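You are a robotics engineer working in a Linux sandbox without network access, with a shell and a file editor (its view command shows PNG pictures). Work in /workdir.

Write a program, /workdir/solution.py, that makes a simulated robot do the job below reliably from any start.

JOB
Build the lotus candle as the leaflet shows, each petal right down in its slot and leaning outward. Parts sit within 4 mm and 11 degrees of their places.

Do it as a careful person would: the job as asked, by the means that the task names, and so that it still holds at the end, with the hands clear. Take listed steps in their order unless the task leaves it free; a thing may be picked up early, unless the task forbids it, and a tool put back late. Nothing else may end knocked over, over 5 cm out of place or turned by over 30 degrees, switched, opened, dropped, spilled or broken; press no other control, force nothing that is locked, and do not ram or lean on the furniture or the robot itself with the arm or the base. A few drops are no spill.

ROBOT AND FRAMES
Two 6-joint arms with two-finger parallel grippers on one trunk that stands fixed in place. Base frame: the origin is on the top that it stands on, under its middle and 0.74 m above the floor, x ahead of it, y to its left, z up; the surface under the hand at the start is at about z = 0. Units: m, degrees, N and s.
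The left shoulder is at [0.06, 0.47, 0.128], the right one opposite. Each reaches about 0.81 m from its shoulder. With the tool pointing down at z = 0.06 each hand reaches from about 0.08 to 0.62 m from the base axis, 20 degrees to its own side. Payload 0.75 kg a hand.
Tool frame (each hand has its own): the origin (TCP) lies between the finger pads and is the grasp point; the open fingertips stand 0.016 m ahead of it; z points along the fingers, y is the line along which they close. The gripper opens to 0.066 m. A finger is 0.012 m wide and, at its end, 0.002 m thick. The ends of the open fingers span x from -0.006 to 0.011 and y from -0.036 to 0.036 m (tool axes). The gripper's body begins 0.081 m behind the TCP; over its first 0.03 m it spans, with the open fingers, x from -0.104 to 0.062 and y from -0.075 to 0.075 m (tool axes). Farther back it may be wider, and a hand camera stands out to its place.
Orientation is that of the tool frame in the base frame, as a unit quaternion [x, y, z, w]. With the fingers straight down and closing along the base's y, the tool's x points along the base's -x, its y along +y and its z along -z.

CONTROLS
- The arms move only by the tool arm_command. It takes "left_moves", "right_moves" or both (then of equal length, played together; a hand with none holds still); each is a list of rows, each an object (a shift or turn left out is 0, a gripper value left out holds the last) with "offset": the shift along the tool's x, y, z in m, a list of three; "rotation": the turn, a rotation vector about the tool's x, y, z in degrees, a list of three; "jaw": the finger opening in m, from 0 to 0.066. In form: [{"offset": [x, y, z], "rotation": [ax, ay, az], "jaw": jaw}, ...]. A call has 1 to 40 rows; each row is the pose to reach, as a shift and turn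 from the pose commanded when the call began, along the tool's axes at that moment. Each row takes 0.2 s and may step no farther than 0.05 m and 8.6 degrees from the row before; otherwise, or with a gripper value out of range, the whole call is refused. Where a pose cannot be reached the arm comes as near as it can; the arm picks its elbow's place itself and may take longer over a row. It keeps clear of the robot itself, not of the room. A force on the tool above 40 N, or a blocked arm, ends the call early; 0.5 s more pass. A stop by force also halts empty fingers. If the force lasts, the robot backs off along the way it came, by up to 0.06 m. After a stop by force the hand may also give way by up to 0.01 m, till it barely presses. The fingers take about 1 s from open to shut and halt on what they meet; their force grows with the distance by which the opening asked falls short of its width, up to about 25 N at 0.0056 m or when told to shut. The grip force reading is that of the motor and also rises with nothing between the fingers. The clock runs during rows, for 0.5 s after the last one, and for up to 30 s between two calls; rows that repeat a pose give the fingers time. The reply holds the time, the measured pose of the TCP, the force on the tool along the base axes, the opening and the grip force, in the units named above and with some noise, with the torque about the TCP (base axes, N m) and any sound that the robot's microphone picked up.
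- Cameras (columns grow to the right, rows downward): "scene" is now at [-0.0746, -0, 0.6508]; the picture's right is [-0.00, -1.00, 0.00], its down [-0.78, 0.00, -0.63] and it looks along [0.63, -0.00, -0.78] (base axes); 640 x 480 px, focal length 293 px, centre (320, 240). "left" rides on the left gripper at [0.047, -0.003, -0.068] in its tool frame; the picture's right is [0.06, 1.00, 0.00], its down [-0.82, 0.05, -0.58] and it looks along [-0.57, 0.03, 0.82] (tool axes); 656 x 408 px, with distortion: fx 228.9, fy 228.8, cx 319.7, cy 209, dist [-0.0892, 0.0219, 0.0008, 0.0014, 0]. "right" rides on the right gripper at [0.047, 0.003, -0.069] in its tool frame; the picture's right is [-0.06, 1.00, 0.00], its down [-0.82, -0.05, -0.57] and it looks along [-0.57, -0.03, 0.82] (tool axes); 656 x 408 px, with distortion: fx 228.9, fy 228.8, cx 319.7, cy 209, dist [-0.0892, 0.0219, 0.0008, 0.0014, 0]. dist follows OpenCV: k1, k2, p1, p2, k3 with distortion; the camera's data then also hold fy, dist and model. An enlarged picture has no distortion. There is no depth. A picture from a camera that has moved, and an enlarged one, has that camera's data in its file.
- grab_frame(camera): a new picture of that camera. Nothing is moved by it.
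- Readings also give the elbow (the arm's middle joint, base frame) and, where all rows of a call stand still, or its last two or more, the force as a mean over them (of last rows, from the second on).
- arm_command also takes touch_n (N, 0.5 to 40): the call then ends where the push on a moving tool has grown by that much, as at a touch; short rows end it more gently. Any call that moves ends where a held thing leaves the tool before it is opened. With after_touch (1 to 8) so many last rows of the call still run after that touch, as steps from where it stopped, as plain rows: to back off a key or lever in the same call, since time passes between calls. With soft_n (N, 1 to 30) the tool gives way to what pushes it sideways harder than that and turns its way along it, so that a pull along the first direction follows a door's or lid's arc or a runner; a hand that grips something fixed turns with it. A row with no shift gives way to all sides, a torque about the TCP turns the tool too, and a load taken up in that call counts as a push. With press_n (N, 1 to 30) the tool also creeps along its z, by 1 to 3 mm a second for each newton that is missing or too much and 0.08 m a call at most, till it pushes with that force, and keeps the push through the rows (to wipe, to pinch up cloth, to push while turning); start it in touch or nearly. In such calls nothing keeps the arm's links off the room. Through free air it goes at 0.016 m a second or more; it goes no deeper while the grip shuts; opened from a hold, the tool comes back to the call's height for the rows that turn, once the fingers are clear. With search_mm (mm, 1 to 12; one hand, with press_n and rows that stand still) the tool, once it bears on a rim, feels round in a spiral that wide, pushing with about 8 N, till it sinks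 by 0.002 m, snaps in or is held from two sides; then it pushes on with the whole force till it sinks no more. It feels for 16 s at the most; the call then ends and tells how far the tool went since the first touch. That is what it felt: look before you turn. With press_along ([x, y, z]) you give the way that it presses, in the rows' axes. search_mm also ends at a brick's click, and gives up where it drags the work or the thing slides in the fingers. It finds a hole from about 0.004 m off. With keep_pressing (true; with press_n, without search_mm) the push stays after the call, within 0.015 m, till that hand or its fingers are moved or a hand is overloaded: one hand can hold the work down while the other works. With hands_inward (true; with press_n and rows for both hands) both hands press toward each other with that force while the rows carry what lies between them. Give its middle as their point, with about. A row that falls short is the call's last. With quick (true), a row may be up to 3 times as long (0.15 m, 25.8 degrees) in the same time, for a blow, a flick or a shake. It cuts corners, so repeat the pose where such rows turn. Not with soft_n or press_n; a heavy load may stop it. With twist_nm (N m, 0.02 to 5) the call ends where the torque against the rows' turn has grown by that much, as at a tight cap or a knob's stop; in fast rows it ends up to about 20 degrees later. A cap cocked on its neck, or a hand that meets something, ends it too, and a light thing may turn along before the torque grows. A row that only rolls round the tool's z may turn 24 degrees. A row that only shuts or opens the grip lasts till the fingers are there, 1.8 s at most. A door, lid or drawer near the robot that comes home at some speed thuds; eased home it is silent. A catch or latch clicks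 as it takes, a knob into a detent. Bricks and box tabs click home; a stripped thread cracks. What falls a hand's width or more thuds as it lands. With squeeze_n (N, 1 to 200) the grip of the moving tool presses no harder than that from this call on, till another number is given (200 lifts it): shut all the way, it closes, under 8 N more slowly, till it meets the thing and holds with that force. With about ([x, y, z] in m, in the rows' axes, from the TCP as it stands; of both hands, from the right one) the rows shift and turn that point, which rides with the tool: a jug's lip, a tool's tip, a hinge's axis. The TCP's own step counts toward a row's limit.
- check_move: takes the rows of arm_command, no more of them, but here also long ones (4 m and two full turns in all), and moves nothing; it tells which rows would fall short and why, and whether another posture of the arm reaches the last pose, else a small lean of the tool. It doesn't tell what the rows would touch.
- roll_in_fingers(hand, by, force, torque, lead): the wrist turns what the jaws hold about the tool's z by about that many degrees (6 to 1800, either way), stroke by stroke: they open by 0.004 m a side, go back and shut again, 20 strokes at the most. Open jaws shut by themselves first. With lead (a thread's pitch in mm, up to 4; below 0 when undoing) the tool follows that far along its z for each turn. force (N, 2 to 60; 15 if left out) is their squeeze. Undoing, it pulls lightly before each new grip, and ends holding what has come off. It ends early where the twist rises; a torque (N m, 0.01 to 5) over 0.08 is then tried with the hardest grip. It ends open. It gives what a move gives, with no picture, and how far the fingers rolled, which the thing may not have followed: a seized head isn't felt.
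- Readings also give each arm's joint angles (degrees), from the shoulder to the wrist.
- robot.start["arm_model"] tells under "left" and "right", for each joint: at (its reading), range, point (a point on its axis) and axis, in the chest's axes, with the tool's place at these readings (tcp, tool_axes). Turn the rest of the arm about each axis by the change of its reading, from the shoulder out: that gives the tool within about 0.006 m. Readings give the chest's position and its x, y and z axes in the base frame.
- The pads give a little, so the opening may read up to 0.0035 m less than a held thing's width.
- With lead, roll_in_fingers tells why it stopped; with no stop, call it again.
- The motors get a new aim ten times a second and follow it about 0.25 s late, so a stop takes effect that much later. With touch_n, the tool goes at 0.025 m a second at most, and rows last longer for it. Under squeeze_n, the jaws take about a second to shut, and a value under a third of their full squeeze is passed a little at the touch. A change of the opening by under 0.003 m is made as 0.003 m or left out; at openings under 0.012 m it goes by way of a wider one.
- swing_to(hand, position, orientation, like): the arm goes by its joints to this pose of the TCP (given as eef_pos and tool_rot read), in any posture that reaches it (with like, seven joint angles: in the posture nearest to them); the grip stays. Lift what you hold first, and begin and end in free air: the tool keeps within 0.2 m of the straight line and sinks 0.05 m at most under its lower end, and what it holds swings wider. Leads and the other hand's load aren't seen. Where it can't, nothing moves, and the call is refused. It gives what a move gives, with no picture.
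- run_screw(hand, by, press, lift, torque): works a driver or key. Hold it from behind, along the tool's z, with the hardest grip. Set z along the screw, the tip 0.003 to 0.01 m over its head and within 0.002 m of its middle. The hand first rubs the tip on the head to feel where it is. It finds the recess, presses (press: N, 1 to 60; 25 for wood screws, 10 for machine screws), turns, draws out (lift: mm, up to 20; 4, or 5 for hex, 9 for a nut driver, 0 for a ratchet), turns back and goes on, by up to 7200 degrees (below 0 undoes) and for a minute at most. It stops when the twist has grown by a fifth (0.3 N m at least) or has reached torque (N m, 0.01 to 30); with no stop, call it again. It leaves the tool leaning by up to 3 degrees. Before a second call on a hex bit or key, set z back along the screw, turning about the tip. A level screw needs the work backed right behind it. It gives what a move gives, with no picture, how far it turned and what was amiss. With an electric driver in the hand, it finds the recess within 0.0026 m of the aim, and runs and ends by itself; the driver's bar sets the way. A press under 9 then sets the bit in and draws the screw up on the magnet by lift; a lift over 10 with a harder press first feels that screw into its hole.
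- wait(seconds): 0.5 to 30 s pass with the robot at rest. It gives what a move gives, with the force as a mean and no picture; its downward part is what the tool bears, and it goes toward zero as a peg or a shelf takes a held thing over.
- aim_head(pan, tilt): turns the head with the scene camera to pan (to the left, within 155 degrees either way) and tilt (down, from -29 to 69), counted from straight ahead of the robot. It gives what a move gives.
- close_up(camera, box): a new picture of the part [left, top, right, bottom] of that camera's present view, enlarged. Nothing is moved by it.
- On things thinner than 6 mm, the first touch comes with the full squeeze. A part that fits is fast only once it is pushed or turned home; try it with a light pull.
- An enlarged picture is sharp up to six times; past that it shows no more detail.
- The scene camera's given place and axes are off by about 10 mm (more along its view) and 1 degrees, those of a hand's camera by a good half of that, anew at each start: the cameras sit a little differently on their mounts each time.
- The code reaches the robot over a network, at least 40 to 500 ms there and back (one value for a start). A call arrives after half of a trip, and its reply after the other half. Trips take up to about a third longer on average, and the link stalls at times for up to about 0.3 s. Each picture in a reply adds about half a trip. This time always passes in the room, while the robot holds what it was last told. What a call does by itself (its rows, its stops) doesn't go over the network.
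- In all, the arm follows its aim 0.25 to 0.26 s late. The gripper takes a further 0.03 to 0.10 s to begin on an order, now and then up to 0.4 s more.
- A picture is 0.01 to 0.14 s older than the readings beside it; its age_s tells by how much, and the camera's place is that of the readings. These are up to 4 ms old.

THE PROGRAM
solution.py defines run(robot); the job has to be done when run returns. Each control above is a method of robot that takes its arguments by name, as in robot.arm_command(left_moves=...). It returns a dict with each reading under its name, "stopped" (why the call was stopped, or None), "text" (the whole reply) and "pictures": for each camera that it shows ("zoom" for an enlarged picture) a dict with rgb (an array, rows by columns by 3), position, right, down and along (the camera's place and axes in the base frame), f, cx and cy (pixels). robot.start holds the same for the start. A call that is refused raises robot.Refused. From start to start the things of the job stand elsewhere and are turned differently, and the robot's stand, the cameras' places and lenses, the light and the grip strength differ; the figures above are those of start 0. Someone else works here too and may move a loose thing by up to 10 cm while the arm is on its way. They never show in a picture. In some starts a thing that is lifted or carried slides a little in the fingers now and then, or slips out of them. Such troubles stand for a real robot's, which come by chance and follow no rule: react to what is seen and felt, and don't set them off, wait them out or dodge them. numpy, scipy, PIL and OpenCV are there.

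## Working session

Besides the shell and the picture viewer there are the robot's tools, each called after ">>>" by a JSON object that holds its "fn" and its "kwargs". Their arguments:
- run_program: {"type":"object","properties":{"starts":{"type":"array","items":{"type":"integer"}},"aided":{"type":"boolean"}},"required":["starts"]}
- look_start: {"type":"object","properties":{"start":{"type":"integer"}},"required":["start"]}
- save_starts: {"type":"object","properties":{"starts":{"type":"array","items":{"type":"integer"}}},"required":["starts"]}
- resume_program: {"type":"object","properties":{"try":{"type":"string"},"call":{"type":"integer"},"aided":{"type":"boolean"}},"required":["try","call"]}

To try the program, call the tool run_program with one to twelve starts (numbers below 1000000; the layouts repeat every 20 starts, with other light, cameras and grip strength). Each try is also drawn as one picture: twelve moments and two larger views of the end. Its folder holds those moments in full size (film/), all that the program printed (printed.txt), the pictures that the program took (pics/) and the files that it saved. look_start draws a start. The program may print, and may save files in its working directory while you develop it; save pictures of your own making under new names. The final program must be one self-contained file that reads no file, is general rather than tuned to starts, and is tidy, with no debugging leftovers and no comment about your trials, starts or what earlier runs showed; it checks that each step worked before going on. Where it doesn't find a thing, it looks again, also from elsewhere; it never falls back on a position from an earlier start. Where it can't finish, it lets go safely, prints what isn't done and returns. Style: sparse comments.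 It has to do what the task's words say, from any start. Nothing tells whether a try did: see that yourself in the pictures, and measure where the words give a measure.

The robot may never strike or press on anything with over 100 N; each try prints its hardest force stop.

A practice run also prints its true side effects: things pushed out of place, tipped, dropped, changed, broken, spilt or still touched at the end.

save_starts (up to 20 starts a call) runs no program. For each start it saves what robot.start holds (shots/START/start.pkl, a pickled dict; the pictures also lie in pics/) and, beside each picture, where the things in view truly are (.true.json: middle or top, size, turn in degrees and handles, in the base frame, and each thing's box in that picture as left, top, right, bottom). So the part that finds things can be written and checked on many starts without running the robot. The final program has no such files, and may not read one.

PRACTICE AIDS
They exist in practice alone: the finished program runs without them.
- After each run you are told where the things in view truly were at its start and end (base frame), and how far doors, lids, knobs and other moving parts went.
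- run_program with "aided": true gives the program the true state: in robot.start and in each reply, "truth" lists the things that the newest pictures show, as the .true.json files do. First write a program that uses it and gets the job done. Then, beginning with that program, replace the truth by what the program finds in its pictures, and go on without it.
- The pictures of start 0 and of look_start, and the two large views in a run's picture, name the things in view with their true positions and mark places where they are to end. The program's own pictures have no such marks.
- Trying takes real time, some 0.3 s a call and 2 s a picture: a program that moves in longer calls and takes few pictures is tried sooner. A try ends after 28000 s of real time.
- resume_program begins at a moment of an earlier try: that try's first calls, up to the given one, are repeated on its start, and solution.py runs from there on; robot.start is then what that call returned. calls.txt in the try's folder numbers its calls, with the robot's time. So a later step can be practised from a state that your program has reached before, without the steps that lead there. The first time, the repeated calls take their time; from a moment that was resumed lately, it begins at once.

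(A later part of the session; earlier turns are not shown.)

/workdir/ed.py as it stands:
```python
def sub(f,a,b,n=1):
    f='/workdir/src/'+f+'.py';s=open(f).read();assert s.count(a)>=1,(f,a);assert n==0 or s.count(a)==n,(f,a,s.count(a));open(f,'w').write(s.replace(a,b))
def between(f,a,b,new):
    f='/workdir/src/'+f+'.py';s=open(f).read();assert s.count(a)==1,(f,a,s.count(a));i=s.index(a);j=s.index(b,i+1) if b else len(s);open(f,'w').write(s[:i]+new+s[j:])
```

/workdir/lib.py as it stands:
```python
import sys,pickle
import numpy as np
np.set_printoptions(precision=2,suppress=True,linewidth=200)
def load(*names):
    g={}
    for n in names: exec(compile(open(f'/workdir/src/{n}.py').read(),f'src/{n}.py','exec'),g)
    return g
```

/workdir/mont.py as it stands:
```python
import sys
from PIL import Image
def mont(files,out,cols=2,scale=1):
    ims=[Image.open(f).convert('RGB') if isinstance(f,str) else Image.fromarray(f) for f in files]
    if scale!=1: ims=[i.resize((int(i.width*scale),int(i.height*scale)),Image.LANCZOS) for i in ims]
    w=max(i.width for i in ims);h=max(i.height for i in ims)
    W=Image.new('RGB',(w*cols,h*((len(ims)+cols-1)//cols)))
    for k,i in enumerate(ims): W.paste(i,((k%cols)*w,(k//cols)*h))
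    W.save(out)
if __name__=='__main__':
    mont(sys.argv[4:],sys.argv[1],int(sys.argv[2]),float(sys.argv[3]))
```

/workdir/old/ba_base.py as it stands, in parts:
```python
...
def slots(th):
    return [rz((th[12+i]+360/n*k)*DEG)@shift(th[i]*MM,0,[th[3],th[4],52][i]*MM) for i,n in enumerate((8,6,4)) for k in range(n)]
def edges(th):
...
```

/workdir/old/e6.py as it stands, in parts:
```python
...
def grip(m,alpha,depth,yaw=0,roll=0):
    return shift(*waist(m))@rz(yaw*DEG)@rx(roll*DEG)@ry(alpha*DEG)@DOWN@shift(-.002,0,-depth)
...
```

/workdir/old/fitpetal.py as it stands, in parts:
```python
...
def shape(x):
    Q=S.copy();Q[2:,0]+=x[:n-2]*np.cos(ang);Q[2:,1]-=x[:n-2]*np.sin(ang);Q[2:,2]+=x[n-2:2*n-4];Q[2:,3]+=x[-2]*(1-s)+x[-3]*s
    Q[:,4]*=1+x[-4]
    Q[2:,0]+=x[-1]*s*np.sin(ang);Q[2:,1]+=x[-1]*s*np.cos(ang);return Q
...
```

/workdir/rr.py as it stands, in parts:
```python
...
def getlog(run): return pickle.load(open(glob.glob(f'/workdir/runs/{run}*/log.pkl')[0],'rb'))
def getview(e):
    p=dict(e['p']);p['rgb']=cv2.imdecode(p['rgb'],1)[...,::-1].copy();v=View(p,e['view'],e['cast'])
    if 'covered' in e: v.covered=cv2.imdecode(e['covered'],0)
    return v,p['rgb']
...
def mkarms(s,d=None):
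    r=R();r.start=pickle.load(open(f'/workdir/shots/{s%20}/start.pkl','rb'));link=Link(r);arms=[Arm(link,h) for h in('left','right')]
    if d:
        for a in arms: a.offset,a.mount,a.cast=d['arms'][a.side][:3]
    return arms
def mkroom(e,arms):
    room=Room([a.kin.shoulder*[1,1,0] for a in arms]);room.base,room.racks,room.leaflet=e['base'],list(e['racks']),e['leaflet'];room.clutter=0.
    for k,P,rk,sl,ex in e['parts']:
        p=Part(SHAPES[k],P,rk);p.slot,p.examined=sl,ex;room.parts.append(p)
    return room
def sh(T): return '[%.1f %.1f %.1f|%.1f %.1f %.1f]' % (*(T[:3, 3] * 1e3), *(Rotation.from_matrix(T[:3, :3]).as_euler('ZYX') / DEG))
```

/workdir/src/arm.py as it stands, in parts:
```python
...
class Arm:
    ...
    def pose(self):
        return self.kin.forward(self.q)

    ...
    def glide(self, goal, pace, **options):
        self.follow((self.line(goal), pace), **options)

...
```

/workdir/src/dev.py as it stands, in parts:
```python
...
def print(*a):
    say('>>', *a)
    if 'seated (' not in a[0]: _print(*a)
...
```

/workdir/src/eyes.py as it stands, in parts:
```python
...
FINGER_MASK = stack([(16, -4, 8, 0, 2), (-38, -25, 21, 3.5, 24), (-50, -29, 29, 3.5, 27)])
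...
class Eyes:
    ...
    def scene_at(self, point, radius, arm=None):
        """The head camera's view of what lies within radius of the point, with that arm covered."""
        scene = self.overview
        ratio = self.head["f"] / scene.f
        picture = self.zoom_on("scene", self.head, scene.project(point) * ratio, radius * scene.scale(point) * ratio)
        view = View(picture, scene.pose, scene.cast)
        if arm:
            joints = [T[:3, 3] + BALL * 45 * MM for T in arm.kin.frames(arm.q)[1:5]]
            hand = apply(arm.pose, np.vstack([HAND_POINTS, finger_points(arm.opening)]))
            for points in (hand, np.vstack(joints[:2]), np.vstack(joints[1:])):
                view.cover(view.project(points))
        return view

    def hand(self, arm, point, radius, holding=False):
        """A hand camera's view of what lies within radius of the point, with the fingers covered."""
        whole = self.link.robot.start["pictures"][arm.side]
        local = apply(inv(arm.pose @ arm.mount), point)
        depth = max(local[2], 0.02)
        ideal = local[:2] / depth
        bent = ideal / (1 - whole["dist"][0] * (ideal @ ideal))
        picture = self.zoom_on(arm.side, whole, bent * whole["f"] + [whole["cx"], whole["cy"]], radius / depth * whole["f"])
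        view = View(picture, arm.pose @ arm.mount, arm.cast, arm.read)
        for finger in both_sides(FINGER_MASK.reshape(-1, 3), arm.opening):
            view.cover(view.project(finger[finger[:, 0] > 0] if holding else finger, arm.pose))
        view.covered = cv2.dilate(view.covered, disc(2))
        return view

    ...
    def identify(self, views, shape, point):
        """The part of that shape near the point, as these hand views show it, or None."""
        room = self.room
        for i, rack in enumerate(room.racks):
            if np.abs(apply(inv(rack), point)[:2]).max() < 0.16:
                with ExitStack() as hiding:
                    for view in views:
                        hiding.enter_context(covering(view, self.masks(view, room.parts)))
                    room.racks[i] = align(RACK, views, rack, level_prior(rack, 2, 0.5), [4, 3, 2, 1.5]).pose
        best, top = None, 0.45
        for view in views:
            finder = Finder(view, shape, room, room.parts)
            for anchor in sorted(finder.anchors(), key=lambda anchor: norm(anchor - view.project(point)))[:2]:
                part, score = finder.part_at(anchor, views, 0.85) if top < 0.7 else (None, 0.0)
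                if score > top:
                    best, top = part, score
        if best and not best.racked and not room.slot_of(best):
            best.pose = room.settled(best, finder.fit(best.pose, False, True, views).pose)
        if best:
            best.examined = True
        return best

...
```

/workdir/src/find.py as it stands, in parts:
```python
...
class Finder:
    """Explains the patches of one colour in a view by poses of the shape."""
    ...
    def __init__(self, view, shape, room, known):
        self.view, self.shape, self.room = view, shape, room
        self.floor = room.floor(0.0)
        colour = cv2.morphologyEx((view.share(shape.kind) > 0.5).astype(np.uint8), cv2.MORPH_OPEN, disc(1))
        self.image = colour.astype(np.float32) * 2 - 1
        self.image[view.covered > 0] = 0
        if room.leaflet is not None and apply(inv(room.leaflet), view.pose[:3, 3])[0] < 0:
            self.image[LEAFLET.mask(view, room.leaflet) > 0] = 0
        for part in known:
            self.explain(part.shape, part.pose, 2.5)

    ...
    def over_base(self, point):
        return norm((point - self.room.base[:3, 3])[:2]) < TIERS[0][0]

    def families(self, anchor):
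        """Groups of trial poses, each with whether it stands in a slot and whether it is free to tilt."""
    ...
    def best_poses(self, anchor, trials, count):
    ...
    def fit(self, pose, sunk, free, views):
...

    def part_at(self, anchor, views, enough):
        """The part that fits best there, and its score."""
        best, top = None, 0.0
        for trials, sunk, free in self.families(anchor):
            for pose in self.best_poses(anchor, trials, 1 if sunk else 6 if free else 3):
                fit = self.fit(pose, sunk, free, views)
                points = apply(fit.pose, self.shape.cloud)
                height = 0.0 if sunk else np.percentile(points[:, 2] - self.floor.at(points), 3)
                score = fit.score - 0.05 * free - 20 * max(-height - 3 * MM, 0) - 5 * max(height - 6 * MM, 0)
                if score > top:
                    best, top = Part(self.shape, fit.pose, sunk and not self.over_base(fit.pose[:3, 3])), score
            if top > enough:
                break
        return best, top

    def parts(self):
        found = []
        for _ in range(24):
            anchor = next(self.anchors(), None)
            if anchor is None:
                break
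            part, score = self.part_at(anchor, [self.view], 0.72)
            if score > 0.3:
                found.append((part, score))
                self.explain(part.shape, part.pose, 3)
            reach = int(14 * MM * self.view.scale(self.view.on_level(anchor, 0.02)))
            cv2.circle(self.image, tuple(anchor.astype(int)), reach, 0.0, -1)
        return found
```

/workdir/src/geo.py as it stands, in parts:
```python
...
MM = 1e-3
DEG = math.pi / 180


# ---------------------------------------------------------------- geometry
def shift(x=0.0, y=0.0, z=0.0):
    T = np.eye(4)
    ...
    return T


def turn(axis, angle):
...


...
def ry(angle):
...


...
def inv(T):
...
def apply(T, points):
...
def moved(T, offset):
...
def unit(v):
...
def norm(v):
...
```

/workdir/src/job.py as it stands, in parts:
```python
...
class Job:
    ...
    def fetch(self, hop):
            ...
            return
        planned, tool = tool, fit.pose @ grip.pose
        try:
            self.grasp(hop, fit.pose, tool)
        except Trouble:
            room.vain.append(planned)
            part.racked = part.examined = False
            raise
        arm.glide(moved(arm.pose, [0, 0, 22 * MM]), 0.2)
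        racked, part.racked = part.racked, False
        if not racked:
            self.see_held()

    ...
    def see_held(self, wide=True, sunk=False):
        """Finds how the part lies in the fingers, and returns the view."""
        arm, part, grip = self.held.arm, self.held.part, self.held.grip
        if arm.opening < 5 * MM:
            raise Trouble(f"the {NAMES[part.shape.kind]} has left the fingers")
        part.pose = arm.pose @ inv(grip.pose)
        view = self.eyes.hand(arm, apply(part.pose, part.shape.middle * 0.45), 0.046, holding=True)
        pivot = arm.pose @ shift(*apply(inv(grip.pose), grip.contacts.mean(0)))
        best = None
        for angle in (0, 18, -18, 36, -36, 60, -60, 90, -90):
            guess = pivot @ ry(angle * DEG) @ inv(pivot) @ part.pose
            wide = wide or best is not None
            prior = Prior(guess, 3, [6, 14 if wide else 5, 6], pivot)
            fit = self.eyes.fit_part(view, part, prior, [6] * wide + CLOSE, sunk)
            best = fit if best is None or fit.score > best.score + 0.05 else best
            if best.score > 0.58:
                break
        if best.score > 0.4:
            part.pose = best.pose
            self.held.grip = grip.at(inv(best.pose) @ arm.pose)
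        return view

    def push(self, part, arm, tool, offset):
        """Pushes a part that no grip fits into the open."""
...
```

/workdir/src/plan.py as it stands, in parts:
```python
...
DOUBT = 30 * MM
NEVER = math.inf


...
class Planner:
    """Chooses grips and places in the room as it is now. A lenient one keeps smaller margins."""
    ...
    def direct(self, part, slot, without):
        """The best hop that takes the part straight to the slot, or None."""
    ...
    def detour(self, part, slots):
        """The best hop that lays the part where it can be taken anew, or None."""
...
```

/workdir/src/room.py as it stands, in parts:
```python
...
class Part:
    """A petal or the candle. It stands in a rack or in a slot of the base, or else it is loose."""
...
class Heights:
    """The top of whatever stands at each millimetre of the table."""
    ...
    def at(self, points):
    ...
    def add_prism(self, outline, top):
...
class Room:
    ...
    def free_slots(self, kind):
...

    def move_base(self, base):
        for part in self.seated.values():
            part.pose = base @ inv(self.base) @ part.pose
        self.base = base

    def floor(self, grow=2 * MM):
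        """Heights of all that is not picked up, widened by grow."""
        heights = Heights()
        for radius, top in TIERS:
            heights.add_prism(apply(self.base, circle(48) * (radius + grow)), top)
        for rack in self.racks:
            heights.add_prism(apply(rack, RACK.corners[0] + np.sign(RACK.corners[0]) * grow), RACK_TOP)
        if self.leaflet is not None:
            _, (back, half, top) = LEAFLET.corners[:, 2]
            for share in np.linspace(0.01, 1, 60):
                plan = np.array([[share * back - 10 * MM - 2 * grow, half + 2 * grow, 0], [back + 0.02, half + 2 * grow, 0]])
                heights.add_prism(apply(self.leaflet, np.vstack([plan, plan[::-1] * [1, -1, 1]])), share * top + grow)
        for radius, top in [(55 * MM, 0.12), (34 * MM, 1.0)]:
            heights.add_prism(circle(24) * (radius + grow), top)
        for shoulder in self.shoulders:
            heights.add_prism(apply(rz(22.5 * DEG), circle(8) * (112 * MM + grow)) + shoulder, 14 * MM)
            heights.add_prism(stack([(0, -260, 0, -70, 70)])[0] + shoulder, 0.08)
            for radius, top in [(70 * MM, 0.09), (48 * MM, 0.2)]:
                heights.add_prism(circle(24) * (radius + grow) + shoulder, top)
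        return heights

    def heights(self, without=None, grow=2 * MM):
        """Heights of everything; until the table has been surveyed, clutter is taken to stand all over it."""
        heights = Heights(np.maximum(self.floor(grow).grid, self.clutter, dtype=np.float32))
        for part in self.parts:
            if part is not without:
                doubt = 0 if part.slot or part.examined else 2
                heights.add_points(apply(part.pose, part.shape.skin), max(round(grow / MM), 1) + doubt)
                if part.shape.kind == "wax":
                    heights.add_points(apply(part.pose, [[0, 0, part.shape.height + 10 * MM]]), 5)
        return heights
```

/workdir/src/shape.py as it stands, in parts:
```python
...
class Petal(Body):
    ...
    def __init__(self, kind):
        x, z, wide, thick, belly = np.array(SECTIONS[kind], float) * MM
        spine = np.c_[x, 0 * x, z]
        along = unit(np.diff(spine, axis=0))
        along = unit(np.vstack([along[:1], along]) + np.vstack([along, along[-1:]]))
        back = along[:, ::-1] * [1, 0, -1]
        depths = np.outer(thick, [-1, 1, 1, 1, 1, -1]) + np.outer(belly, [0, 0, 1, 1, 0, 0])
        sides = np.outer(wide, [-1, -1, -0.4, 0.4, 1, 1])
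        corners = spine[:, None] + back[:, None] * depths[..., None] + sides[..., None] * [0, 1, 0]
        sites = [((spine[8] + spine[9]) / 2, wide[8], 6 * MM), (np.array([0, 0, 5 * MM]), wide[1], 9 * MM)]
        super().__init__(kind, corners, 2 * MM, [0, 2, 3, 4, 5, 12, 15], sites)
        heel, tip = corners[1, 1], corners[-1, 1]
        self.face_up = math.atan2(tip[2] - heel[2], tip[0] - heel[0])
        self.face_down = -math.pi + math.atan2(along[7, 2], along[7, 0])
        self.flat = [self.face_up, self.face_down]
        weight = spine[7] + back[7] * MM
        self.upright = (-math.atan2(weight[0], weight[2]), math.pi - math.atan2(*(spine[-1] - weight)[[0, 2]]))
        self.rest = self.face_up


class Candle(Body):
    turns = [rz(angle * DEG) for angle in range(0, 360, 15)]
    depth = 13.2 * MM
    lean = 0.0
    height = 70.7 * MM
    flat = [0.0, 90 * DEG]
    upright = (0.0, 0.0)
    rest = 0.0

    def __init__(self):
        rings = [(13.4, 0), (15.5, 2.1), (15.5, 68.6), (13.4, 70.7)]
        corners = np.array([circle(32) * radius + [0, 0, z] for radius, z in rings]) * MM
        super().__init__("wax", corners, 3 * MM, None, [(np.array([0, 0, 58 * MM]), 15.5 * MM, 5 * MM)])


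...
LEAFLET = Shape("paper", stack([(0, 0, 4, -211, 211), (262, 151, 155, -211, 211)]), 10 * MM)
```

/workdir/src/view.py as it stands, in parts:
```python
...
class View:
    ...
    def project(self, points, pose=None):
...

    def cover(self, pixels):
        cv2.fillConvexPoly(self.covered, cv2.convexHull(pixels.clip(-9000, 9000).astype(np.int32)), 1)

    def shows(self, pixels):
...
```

View /workdir/v/a.png

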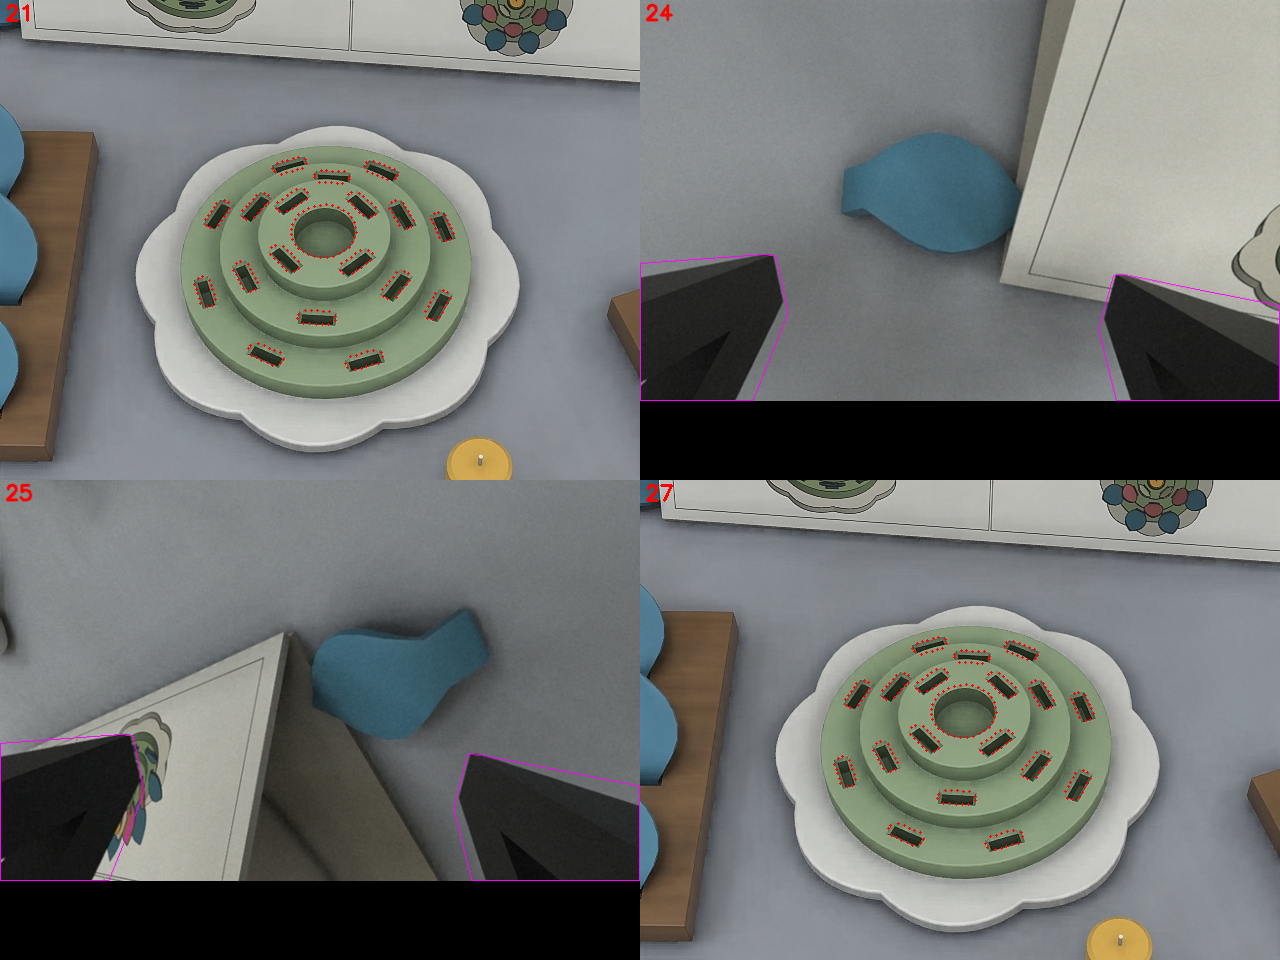

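```bash
cd /workdir && cp -r src src_022 && python - <<'E'
from ed import *
# 1. leaflet is an obstacle, not a floor
sub('room','''        """Heights of all that is not picked up, widened by grow."""''','''        """Heights of what a part may lie on, widened by grow."""''')
between('room','''        if self.leaflet is not None:
            _, (back''','''        for radius, top in [(55 * MM''','')
sub('room','''        heights = Heights(np.maximum(self.floor(grow).grid, self.clutter, dtype=np.float32))
''','''        heights = Heights(np.maximum(self.floor(grow).grid, self.clutter, dtype=np.float32))
        back, half, top = LEAFLET.corners[1, 2]
        for share in np.linspace(0.01, 1, 60) if self.leaflet is not None else []:
            plan = np.array([[share * back - 10 * MM - 2 * grow, half + 2 * grow, 0], [back + 0.02, half + 2 * grow, 0]])
            heights.add_prism(apply(self.leaflet, np.vstack([plan, plan[::-1] * [1, -1, 1]])), share * top + grow)
''')
sub('room','''    def move_base(self, base):''','''    def behind_leaflet(self, points):
        """How far the points lie behind the plane of the leaning leaflet."""
        if self.leaflet is None:
            return np.full(np.shape(points)[:-1], -NEVER)
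        return apply(inv(self.leaflet), points) @ unit(np.cross([0, 1, 0], LEAFLET.corners[1, 0] - LEAFLET.corners[0, 0]))

    def out_from_under(self, points):
        """The sideways shift that frees these points from under the leaflet."""
        behind = points[self.behind_leaflet(points) > 4 * MM]
        if not len(behind):
            return np.zeros(3)
        x, y, _ = apply(inv(self.leaflet), behind).T
        back, half, _ = LEAFLET.corners[1, 2]
        far = half + 10 * MM - np.abs(y).min() if x.min() < back + 0.02 else 0.0
        return self.leaflet[:3, 1] * np.sign(y.mean()) * max(far, 0.0)

    def move_base(self, base):''')
sub('plan','NEVER = math.inf\n','')
sub('geo','DEG = math.pi / 180\n','DEG = math.pi / 180\nNEVER = math.inf\n')
sub('view','''    def cover(self, pixels):
        cv2.fillConvexPoly(self.covered, cv2.convexHull(pixels.clip(-9000, 9000).astype(np.int32)), 1)
''','''    def hull(self, points):
        """The mask of a convex body, given by points all along its edges."""
        local = apply(inv(self.pose), points)
        pixels = self.pixels(local[local[:, 2] > 10 * MM]).clip(-9000, 9000).astype(np.int32)
        mask = np.zeros_like(self.covered)
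        return cv2.fillConvexPoly(mask, cv2.convexHull(pixels), 1) if len(pixels) else mask

    def cover(self, points):
        self.covered |= self.hull(points)
''')
sub('eyes','view.cover(view.project(points))','view.cover(points)')
sub('eyes','''            view.cover(view.project(finger[finger[:, 0] > 0] if holding else finger, arm.pose))
''','''            view.cover(apply(arm.pose, finger[finger[:, 0] > 0] if holding else finger))
        if self.room.behind_leaflet(point) * self.room.behind_leaflet(view.pose[:3, 3]) < 0:
            view.cover(apply(self.room.leaflet, LEAFLET.points))
''')
sub('find','''        if room.leaflet is not None and apply(inv(room.leaflet), view.pose[:3, 3])[0] < 0:
            self.image[LEAFLET.mask(view, room.leaflet) > 0] = 0
''','''        if room.leaflet is not None and room.behind_leaflet(view.pose[:3, 3]) < 0:
            self.image[view.hull(apply(room.leaflet, LEAFLET.points)) > 0] = 0
''')
sub('job','''        arm.glide(moved(arm.pose, [0, 0, 22 * MM]), 0.2)
''','''        aside = room.out_from_under(apply(fit.pose, part.shape.cloud))
        if aside.any():
            arm.glide(moved(arm.pose, aside + [0, 0, 3 * MM]), 0.15)
        arm.glide(moved(arm.pose, [0, 0, 22 * MM]), 0.2)
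''')
# 4. tab grips
sub('job','''0.046, holding=True)''','''0.046, holding=grip.width > 20 * MM)''')
E
grep -n "cover(" src/*.py; python - <<'E'
import sys; sys.path.insert(0,'/workdir')
from rr import *
print(LEAFLET.corners*1e3, unit(np.cross([0, 1, 0], LEAFLET.corners[1, 0] - LEAFLET.corners[0, 0])))
print(FINGER_MASK*1e3)
E
```

```text
src/eyes.py:93:                view.cover(points)
src/eyes.py:106:            view.cover(apply(arm.pose, finger[finger[:, 0] > 0] if holding else finger))
src/eyes.py:108:            view.cover(apply(self.room.leaflet, LEAFLET.points))
src/job.py:420:    def recover(self):
src/job.py:441:                    self.recover()
src/view.py:96:    def cover(self, points):
[[[   0. -211.    0.]
  [   4. -211.    0.]
  [   4.  211.    0.]
  [   0.  211.    0.]]

 [[ 151. -211.  262.]
  [ 155. -211.  262.]
  [ 155.  211.  262.]
  [ 151.  211.  262.]]] [ 0.87  0.   -0.5 ]
[[[ -4.    0.   16. ]
  [  8.    0.   16. ]
  [  8.    2.   16. ]
  [ -4.    2.   16. ]]

 [[-25.    3.5 -38. ]
  [ 21.    3.5 -38. ]
  [ 21.   24.  -38. ]
  [-25.   24.  -38. ]]

 [[-29.    3.5 -50. ]
  [ 29.    3.5 -50. ]
  [ 29.   27.  -50. ]
  [-29.   27.  -50. ]]]
```

```bash
cd /workdir && cat > t20.py <<'E'
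from rr import *
d=getlog('022_start4');arms=mkarms(4,d)
for ns in ([24,25],[120,121],[126,127],[133,134]):
    vs=[getview(d['log'][n])[0] for n in ns];room=mkroom(d['log'][ns[0]]['room'],arms);ey=Eyes(arms[0].link,room)
    p=min([p for p in room.parts if not p.slot and not p.examined and not p.racked],key=lambda p:sum(norm(v.project(p.middle)-v.size/2) for v in vs));room.parts.remove(p)
    for v in vs:
        print('  ',room.behind_leaflet(p.middle),room.behind_leaflet(v.pose[:3,3]))
        if room.behind_leaflet(p.middle)*room.behind_leaflet(v.pose[:3,3])<0: v.cover(apply(room.leaflet,LEAFLET.points))
    sc=[];o=Finder.part_at
    def pa(self,*a):
        r=o(self,*a);sc.append(round(r[1],2));return r
    Finder.part_at=pa;t=time.time();r=ey.identify(vs,p.shape,p.middle);Finder.part_at=o
    print(ns,sh(p.pose),sc,r and (sh(r.pose),r.middle*1e3),time.time()-t)
    if r:
        print('out',room.out_from_under(apply(r.pose,r.shape.cloud))*1e3)
        room.parts.append(r);slots=room.free_slots('blue')[:1]
        for len_ in (False,True):
            t=time.time();pl=Planner(room,arms,len_);h=pl.direct(r,slots[0],r) or pl.detour(r,slots)
            print(len_,h and (h.arm.side,h.cost,h.slot,h.grip.pitch/DEG,h.grip.width,h.grip.cost,sh(h.source@h.grip.pose)),time.time()-t)
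        pu=pl.push(r);print(pu and (sh(pu[1]),pu[2]*1e3))
E
python t20.py
```

```text
   0.0018867731842792774 -0.11400134890182259
   0.0018867731842792774 -0.08978026623011343
[24, 25] [532.2 243.8 35.2|18.6 57.5 89.6] [np.float64(0.92)] ('[563.9 257.1 1.5|-91.2 49.9 1.1]', array([562.41, 218.52,  10.41])) 0.22584819793701172
out [ 2.23 17.37  0.  ]
False ('left', np.float64(0.9639622228648063), None, -79.77921216192034, 0.041, 0.32653061224489793, '[562.5 219.8 19.2|79.2 30.0 178.5]') 4.429658651351929
True ('left', np.float64(0.500935460311945), None, -69.99999999999997, 0.041, 0.0, '[562.3 218.7 18.8|87.7 20.1 179.2]') 4.057992219924927
('[590.1 212.6 20.3|-23.9 -18.7 144.0]', array([-95.26,  55.  ,   0.  ]))
   -0.04586755372659895 -0.17779662214496134
   -0.04586755372659895 -0.11172247407147348
[120, 121] [483.4 196.6 77.4|-173.5 76.6 -175.4] [np.float64(0.73)] ('[564.1 256.4 1.5|-91.4 50.1 1.0]', array([562.64, 217.81,  10.25])) 0.7687637805938721
out [ 2.31 18.02  0.  ]
False ('left', np.float64(1.0579667957683534), None, -79.77921216192037, 0.041, 0.32653061224489793, '[562.7 219.1 19.1|79.3 29.8 178.7]') 4.767206430435181
True ('left', np.float64(0.5935720789276406), None, -70.00000000000001, 0.041, 0.0, '[562.6 218.0 18.8|87.7 19.9 179.3]') 4.532546281814575
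('[598.4 219.1 19.7|-180.0 0.0 -140.0]', array([-77.27,  20.71,   0.  ]))
   0.01777731855692956 -0.1263059151033067
   0.01777731855692956 -0.06211243991504255
[126, 127] [593.6 258.2 1.9|-134.0 53.9 0.0] [np.float64(0.96)] ('[563.1 256.4 1.4|-92.0 50.0 0.1]', array([561.64, 217.87,  10.23])) 0.24649858474731445
out [ 2.32 18.1   0.  ]
False ('left', np.float64(1.1046807775616894), None, -79.77921216192041, 0.041, 0.32653061224489793, '[561.8 219.1 18.9|79.6 29.9 179.3]') 4.76252555847168
True ('left', np.float64(0.6416114819815618), None, -70.00000000000003, 0.041, 0.0, '[561.6 218.0 18.5|87.9 20.0 179.9]') 4.508249521255493
('[597.4 219.1 19.7|-180.0 0.0 -140.0]', array([-77.27,  20.71,   0.  ]))
   0.008359174879287452 -0.1303699472877804
   0.008359174879287452 -0.05757800195257926
[133, 134] [570.7 246.1 58.3|-61.2 -5.3 152.0] [np.float64(0.94)] ('[563.9 256.9 1.4|-91.8 50.3 0.3]', array([562.52, 218.23,  10.05])) 0.23235082626342773
out [ 2.26 17.6   0.  ]
False ('left', np.float64(1.0638670676680246), None, -79.7792121619204, 0.041, 0.32653061224489793, '[562.7 219.4 18.9|79.6 29.6 179.2]') 4.7549662590026855
True ('left', np.float64(0.5985848685202639), None, -70.00000000000001, 0.041, 0.0, '[562.5 218.4 18.6|87.9 19.7 179.8]') 4.4083006381988525
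('[592.7 209.2 21.4|53.0 33.8 157.2]', array([-95.26,  55.  ,   0.  ]))
```

```bash
cd /workdir && cat runs/022_start17/dev.txt | cut -c1-200 | sed -n 18,60p; python sv.py 022_start17 22 23 24 25 26 27
```

```text
  98.6 #55   v21 base 0.81 n382 [-0.0 -0.0 -0.0|0.0 0.0 0.0]
  98.6 #55 survey 8s v21 2 blR(314,157) blR(244,152) blR(388,111) blR(319,88) blR(249,82) blL(369,346) blL(205,217) blL(411,211) piR(293,-309) piR(272,-376) piR(360,-330) piR(251,-443) piR(318,-464) p
  98.6 #55 examine 
 118.6 #59    part_at 0.99
 118.6 #59 identify 0s [22, 23] ('[406.8 362.6 1.5|-157.0 52.7 -0.0]', False)
 118.6 #59 examine 
 127.8 #63    part_at 0.47
 127.8 #63    part_at 0.46
 127.8 #63 identify 2s [24, 25] ('[391.0 230.2 46.7|-27.8 -24.2 162.7]', False)
 127.8 #63 examine 
 139.5 #67    part_at 0.92
 139.5 #67 identify 1s [26, 27] ('[171.8 229.5 8.0|-13.4 37.7 6.1]', False)
 139.5 #67 plan 5s right R [229.9 80.9 8.0|4.9 3.4 -0.1]->('blue', 0) p-20 k0.0 c0.3 open13
 156.5 #71   v28 part 1.00 n56 [-0.7 -0.0 2.4|0.1 0.1 -0.8]
 159.9 #73   glide miss [ 0.7 -0.7 -4.2]
 162.3 #75   jaw 0.0 -> 39.4
 164.1 #76 seat ('blue', 0)
 167.4 #78   v29 part 0.97 n77 [0.3 -0.6 0.0|1.4 -0.6 0.0]
 167.4 #79   v30 base 0.63 n67 [-0.1 0.1 0.0|0.0 0.0 -0.1]
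 170.6 #81   v31 part 0.88 n77 [-0.0 0.0 -0.0|-0.2 0.1 -0.1]
 170.6 #81   v31 base 0.78 n97 [-0.4 -0.2 -0.1|0.2 0.2 -0.1]
 176.8 #86   v32 part 0.93 n57 [-0.1 -0.0 0.0|0.1 -0.4 0.1]
 176.8 #86   sits True [0.4 0.0 -0.1|0.2 -0.5 -0.1]
 179.0 #87   jaw 54.0 -> 53.4
 181.0 #89   v33 part 0.99 n67 [1.6 0.1 -1.3|0.1 2.3 0.5]
 181.0 #89   sits True [0.7 0.0 -0.6|0.3 1.8 0.4]
 181.0 #89 >> The blue petal is seated (1 of 19).
 181.0 #89 plan 5s right R [299.7 86.4 8.1|5.1 3.5 -0.0]->('blue', 6) p-20 k0.6 c0.7 open13
 189.9 #91   v34 part 1.00 n56 [-1.2 -0.0 2.0|-0.1 -0.0 -1.2]
 194.9 #94   glide miss [-0.  -0.5 -2.8]
 197.5 #96   jaw 0.0 -> 39.0
 199.3 #97 seat ('blue', 6)
 203.5 #99   v35 part 0.99 n77 [-0.6 0.2 0.7|-0.4 -1.5 -0.2]
 203.5 #100   v36 base 0.69 n74 [0.3 0.0 -0.2|0.1 0.0 -0.0]
 206.4 #102   v37 part 0.96 n77 [-0.1 -0.0 0.1|0.2 0.0 0.1]
 206.4 #102   v37 base 0.85 n105 [-0.1 -0.1 -0.1|0.2 0.2 -0.0]
 211.5 #107   v38 part 0.94 n77 [-0.0 -0.0 0.0|0.2 -0.2 -0.0]
 211.5 #107   v38 base 0.87 n101 [0.1 0.3 0.1|0.2 0.1 0.0]
 216.4 #111   v39 part 0.95 n58 [-0.0 0.0 0.0|-0.6 0.7 -0.4]
 216.4 #111   sits True [0.1 -0.2 -0.7|-0.6 0.6 -0.2]
 218.2 #112   jaw 54.0 -> 53.8
 220.2 #114   v40 part 1.00 n69 [1.0 0.3 -0.5|-0.3 2.2 -0.4]
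 220.2 #114   sits True [-0.2 0.0 -0.5|-0.9 2.7 -0.7]
```

View /workdir/v/a.png

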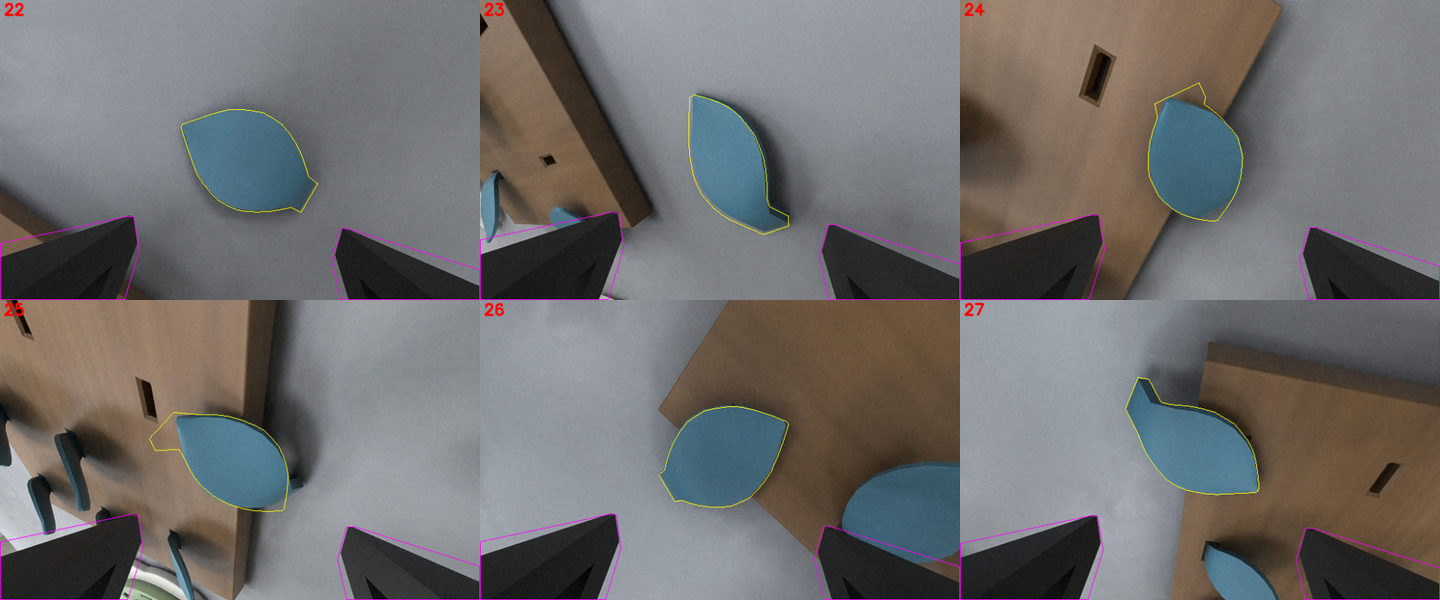

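```bash
cd /workdir && python - <<'E'
from ed import *
sub('shape','''        self.rest = self.face_up
''','''        self.rest = self.face_up
        blade = shift(*self.middle) @ ry(math.atan2(along[8, 0], along[8, 2]))
        self.flips = [blade @ turn(axis, math.pi) @ inv(blade) for axis in range(3)]
''')
sub('shape','''    rest = 0.0

''','''    rest = 0.0
    flips = []

''')
between('find','''    def part_at(self''','''    def parts(self''','''    def rate(self, pose, sunk, free, views):
        """The part fitted from that pose on, and its score, which is lower if it floats or sinks in."""
        fit = self.fit(pose, sunk, free, views)
        points = apply(fit.pose, self.shape.cloud)
        height = 0.0 if sunk else np.percentile(points[:, 2] - self.floor.at(points), 3)
        score = fit.score - 0.05 * free - 20 * max(-height - 3 * MM, 0) - 5 * max(height - 6 * MM, 0)
        return Part(self.shape, fit.pose, sunk and not self.over_base(fit.pose[:3, 3])), score

    def part_at(self, anchor, views, enough):
        """The part that fits best there, and its score."""
        found = [(None, 0.0)]
        for trials, sunk, free in self.families(anchor):
            poses = self.best_poses(anchor, trials, 1 if sunk else 6 if free else 3)
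            found += [self.rate(pose, sunk, free, views) for pose in poses]
            found.sort(key=lambda pair: -pair[1])
            if found[0][1] > enough:
                return found[0]
        found += [self.rate(part.pose @ flip, False, True, views)
                  for part, _ in found[:2] if part for flip in self.shape.flips]
        return max(found, key=lambda pair: pair[1])

''')
sub('eyes','best, top = None, 0.45','best, top = None, 0.52')
E
python t17.py '022*' 2>&1 | cut -c1-210
```

```text
11 [22, 23] blue 0.96 ('[300.4 328.6 1.6|-18.7 53.1 -0.4]', False) -> [0.9] ('[300.3 328.7 1.5|-18.3 53.0 0.2]', False) 0.2s
11 [24, 25] blue 0.97 ('[260.8 280.3 1.6|-131.6 52.5 -1.1]', False) -> [0.92] ('[260.7 280.3 1.6|-131.4 52.4 -0.8]', False) 0.3s
11 [26, 27] blue 0.90 ('[489.0 211.3 7.3|162.8 37.0 8.2]', False) -> [0.86] ('[489.1 211.3 7.4|162.8 37.0 8.1]', False) 0.9s
11 [159, 160] wax 0.92 ('[170.7 -211.8 0.0|123.3 -0.1 -0.1]', False) -> [0.85] ('[170.9 -211.7 0.1|92.3 -0.2 -0.2]', False) 0.2s
12 [23, 24] blue 0.96 ('[279.0 375.6 1.5|20.3 52.9 0.2]', False) -> [0.96] ('[279.0 375.6 1.5|20.3 52.8 0.1]', False) 0.2s
12 [25, 26] blue 0.97 ('[353.8 378.9 1.6|6.0 52.9 -1.0]', False) -> [0.94] ('[353.9 379.0 1.6|6.1 52.7 -0.7]', False) 0.2s
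12 [27, 28] blue 0.95 ('[415.2 143.2 1.5|-88.8 53.1 -0.4]', False) -> [0.95] ('[415.2 143.3 1.5|-88.7 52.8 -0.1]', False) 0.3s
12 [90, 91] pink 0.96 ('[99.5 -201.8 2.2|-179.9 67.8 -3.8]', False) -> [0.94] ('[99.6 -201.7 2.5|175.0 67.8 -9.2]', False) 0.2s
12 [159, 160] wax 0.86 ('[138.8 -89.5 0.2|70.2 0.1 0.9]', False) -> [0.83] ('[138.7 -89.4 0.2|7.8 0.8 0.2]', False) 0.7s
13 [22, 23] blue 0.98 ('[296.0 447.7 1.6|-116.7 53.1 -0.4]', False) -> [0.98] ('[296.0 447.7 1.6|-116.9 53.1 -0.6]', False) 0.2s
13 [24, 25] blue 0.24 None -> [0.24, 0.23] None 1.8s
13 [28, 29] blue 0.97 ('[180.8 182.7 1.6|168.8 52.6 1.1]', False) -> [0.95] ('[180.8 182.7 1.6|169.0 52.6 1.3]', False) 0.3s
13 [30, 31] blue 0.93 ('[438.8 194.8 1.6|-62.2 52.7 -0.7]', False) -> [0.95] ('[439.1 195.0 1.5|-61.5 52.9 0.1]', False) 0.3s
13 [161, 162] wax 0.92 ('[134.6 -62.3 0.1|-178.9 -0.3 -0.2]', False) -> [0.8] ('[134.2 -62.2 0.2|69.3 0.1 0.8]', False) 0.8s
14 [22, 23] blue 0.95 ('[338.0 410.4 1.5|-24.6 52.7 0.1]', False) -> [0.9] ('[338.1 410.3 1.5|-24.3 52.6 0.2]', False) 0.3s
14 [24, 25] blue 0.94 ('[531.5 298.6 1.5|34.0 52.9 -0.1]', False) -> [0.9] ('[531.6 298.7 1.7|33.4 53.6 -0.7]', False) 0.2s
14 [159, 160] wax 0.88 ('[158.9 -33.4 0.1|23.9 0.3 0.1]', False) -> [0.88] ('[158.4 -33.4 0.2|110.3 -0.1 0.8]', False) 0.2s
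15 [22, 23] blue 0.98 ('[275.5 351.7 1.6|69.2 52.9 -1.1]', False) -> [0.97] ('[275.5 351.7 1.6|69.3 52.8 -1.0]', False) 0.2s
15 [24, 25] blue 0.98 ('[450.5 294.4 1.6|-13.8 52.8 0.6]', False) -> [0.95] ('[450.5 294.4 1.6|-13.7 52.7 0.6]', False) 0.2s
15 [63, 64] blue 0.93 ('[154.7 280.8 0.8|13.2 25.3 0.5]', False) -> [0.93] ('[154.7 280.8 0.8|13.1 25.0 0.4]', False) 0.9s
15 [94, 95] pink 0.97 ('[95.3 -266.8 2.7|115.7 69.1 -1.3]', False) -> [0.96] ('[95.3 -266.9 2.5|116.0 68.9 -1.0]', False) 0.3s
15 [96, 97] pink 0.98 ('[179.3 -255.5 2.2|-75.3 67.9 2.6]', False) -> [0.96] ('[179.3 -255.5 2.2|-74.9 67.7 3.1]', False) 0.3s
15 [176, 177] wax 0.95 ('[114.4 -131.3 0.1|10.5 -0.0 -0.5]', False) -> [0.85] ('[114.1 -131.2 0.1|74.9 0.6 0.1]', False) 0.8s
17 [22, 23] blue 0.99 ('[406.8 362.6 1.5|-157.0 52.7 -0.0]', False) -> [0.97] ('[406.7 362.6 1.5|-156.8 52.7 0.1]', False) 0.2s
17 [24, 25] blue 0.46 ('[391.0 230.2 46.7|-27.8 -24.2 162.7]', False) -> [0.86] ('[432.7 187.0 2.7|155.4 22.7 17.4]', False) 1.0s
17 [26, 27] blue 0.92 ('[171.8 229.5 8.0|-13.4 37.7 6.1]', False) -> [0.89] ('[171.8 229.5 8.0|-13.6 37.8 5.9]', False) 0.9s
17 [72, 73] blue 0.96 ('[118.4 84.3 17.5|120.8 -39.6 -179.9]', False) -> [0.95] ('[118.3 84.4 17.6|120.9 -39.5 -180.0]', False) 0.2s
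17 [90, 91] blue 0.89 ('[19.2 -231.8 1.6|3.3 53.4 1.2]', False) -> [0.81] ('[19.2 -231.8 1.6|3.4 53.1 1.5]', False) 0.9s
17 [173, 174] wax 0.90 ('[200.5 -111.8 0.2|64.9 0.1 0.7]', False) -> [0.72] ('[200.0 -111.4 0.3|144.8 -1.2 0.4]', False) 0.7s
2 [22, 23] blue 0.96 ('[324.3 339.3 1.6|23.2 52.9 -0.6]', False) -> [0.94] ('[324.3 339.4 1.5|23.6 52.7 -0.0]', False) 0.2s
2 [24, 25] blue 0.87 ('[444.3 186.3 1.5|86.0 52.5 0.6]', False) -> [0.84] ('[444.4 186.5 1.5|85.6 52.1 0.1]', False) 1.0s
2 [77, 78] blue 0.84 ('[440.3 247.0 1.7|85.7 53.1 1.8]', False) -> [0.84] ('[440.6 247.0 1.6|85.7 53.0 1.2]', False) 1.1s
2 [89, 90] pink 0.97 ('[119.2 -333.7 2.0|-22.2 67.6 -0.2]', False) -> [0.97] ('[119.2 -333.8 2.0|-21.9 67.9 0.1]', False) 0.2s
2 [164, 165] wax 0.89 ('[123.6 -109.7 0.0|60.6 0.1 -0.2]', False) -> [0.82] ('[123.5 -109.4 0.0|31.4 0.0 -0.2]', False) 0.7s
4 [22, 23] blue 0.98 ('[384.3 422.9 1.6|-76.0 53.0 -0.5]', False) -> [0.99] ('[384.2 422.9 1.6|-76.0 52.9 -0.5]', False) 0.3s
4 [24, 25] blue 0.03 None -> [0.9] ('[563.9 257.0 1.5|-91.3 49.8 1.0]', False) 0.2s
4 [76, 77] blue 0.30 None -> [0.86] ('[563.7 256.9 1.5|-91.5 50.1 0.6]', False) 0.2s
4 [82, 83] blue 0.00 None -> [0.96] ('[563.8 256.5 1.4|-91.8 50.0 0.2]', False) 0.2s
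4 [88, 89] blue 0.35 None -> [0.73] ('[564.1 256.4 1.4|-91.9 49.2 0.2]', False) 1.0s
4 [94, 95] blue 0.32 None -> [0.79] ('[563.9 256.8 1.4|-91.7 49.8 0.4]', False) 1.0s
4 [101, 102] blue 0.15 None -> [0.95] ('[563.8 256.6 1.5|-91.6 50.0 0.7]', False) 0.2s
4 [107, 108] blue 0.27 None -> [0.92] ('[563.7 256.6 1.4|-92.0 49.9 -0.0]', False) 0.2s
4 [114, 115] blue 0.19 None -> [0.76] ('[563.8 256.9 1.5|-91.4 50.2 0.8]', False) 1.0s
4 [120, 121] blue 0.08 None -> [0.73] ('[564.1 256.4 1.5|-91.4 50.1 1.0]', False) 0.9s
4 [126, 127] blue 0.22 None -> [0.96] ('[563.0 256.5 1.4|-92.0 50.1 0.1]', False) 0.2s
4 [133, 134] blue 0.28 None -> [0.93] ('[563.9 256.9 1.4|-91.9 50.3 0.3]', False) 0.2s
4 [139, 140] blue 0.00 None -> [0.75] ('[564.0 256.7 1.4|-91.9 49.6 0.2]', False) 1.0s
4 [145, 146] blue 0.22 None -> [0.64, 0.65] ('[564.2 257.0 1.4|-91.6 50.0 0.5]', False) 1.8s
4 [151, 152] blue 0.00 None -> [0.69, 0.69] ('[563.7 256.5 1.4|-91.8 50.3 0.2]', False) 1.8s
4 [157, 158] blue 0.26 None -> [0.94] ('[563.3 257.0 1.4|-92.0 50.3 0.0]', False) 0.2s
6 [22, 23] blue 0.96 ('[496.6 375.5 1.6|-155.3 52.8 -0.8]', False) -> [0.91] ('[496.5 375.5 1.6|-155.4 52.7 -0.9]', False) 0.3s
6 [84, 85] pink 0.91 ('[201.9 -261.4 13.8|-9.8 57.6 -9.4]', False) -> [0.91] ('[202.0 -261.5 14.0|-10.4 57.5 -10.2]', False) 0.9s
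6 [162, 163] wax 0.92 ('[163.9 -16.2 0.1|16.1 0.4 0.1]', False) -> [0.86] ('[163.9 -16.2 0.1|-26.9 0.4 -0.3]', False) 0.2s
7 [22, 23] blue 0.99 ('[505.1 235.8 1.5|18.7 52.9 -0.1]', False) -> [0.96] ('[505.1 235.7 1.5|18.7 52.7 -0.1]', False) 0.2s
7 [81, 82] pink 0.94 ('[155.5 -204.1 2.1|-61.1 67.9 1.0]', False) -> [0.9] ('[155.6 -204.2 2.1|-60.2 67.9 1.9]', False) 0.3s
7 [157, 158] wax 0.97 ('[80.2 -117.7 0.0|120.1 -0.0 0.2]', False) -> [0.97] ('[80.3 -117.7 0.0|122.2 -0.0 0.1]', False) 0.2s
8 [22, 23] blue 0.86 ('[277.0 415.7 1.6|-45.0 23.5 -7.6]', False) -> [0.92] ('[276.9 415.7 1.7|-45.4 23.1 -8.3]', False) 0.9s
8 [24, 25] blue 0.94 ('[468.0 310.4 1.5|-84.2 53.2 -0.1]', False) -> [0.93] ('[468.0 310.4 1.6|-83.6 52.8 0.7]', False) 0.3s
8 [149, 150] wax 0.89 ('[133.3 -103.5 0.1|150.0 -0.2 -0.1]', False) -> [0.8] ('[132.6 -103.0 0.2|38.2 0.7 0.5]', False) 0.7s
9 [22, 23] blue 0.96 ('[275.4 322.4 1.6|131.8 53.0 0.7]', False) -> [0.95] ('[275.4 322.5 1.5|131.5 53.0 0.2]', False) 0.2s
9 [24, 25] blue 0.99 ('[463.8 343.0 1.5|-82.7 52.7 0.2]', False) -> [0.97] ('[463.8 343.0 1.5|-82.8 52.8 0.2]', False) 0.3s
9 [29, 30] blue 0.72 ('[303.8 122.9 39.3|-99.1 -43.5 -141.6]', False) -> [0.7] ('[303.7 122.8 39.3|-99.0 -43.5 -141.6]', False) 1.0s
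9 [89, 90] blue 0.96 ('[307.2 122.7 37.0|-69.0 -40.2 179.7]', False) -> [0.94] ('[307.2 122.7 36.9|-69.3 -40.3 179.9]', False) 0.3s
9 [94, 95] blue 0.97 ('[99.4 214.0 1.6|-60.1 52.8 0.5]', False) -> [0.95] ('[99.4 213.9 1.6|-59.8 52.8 0.9]', False) 0.2s
9 [179, 180] wax 0.90 ('[157.8 -106.7 0.1|78.6 0.5 0.2]', False) -> [0.85] ('[157.7 -106.6 0.2|-10.4 0.3 -0.6]', False) 0.8s
```

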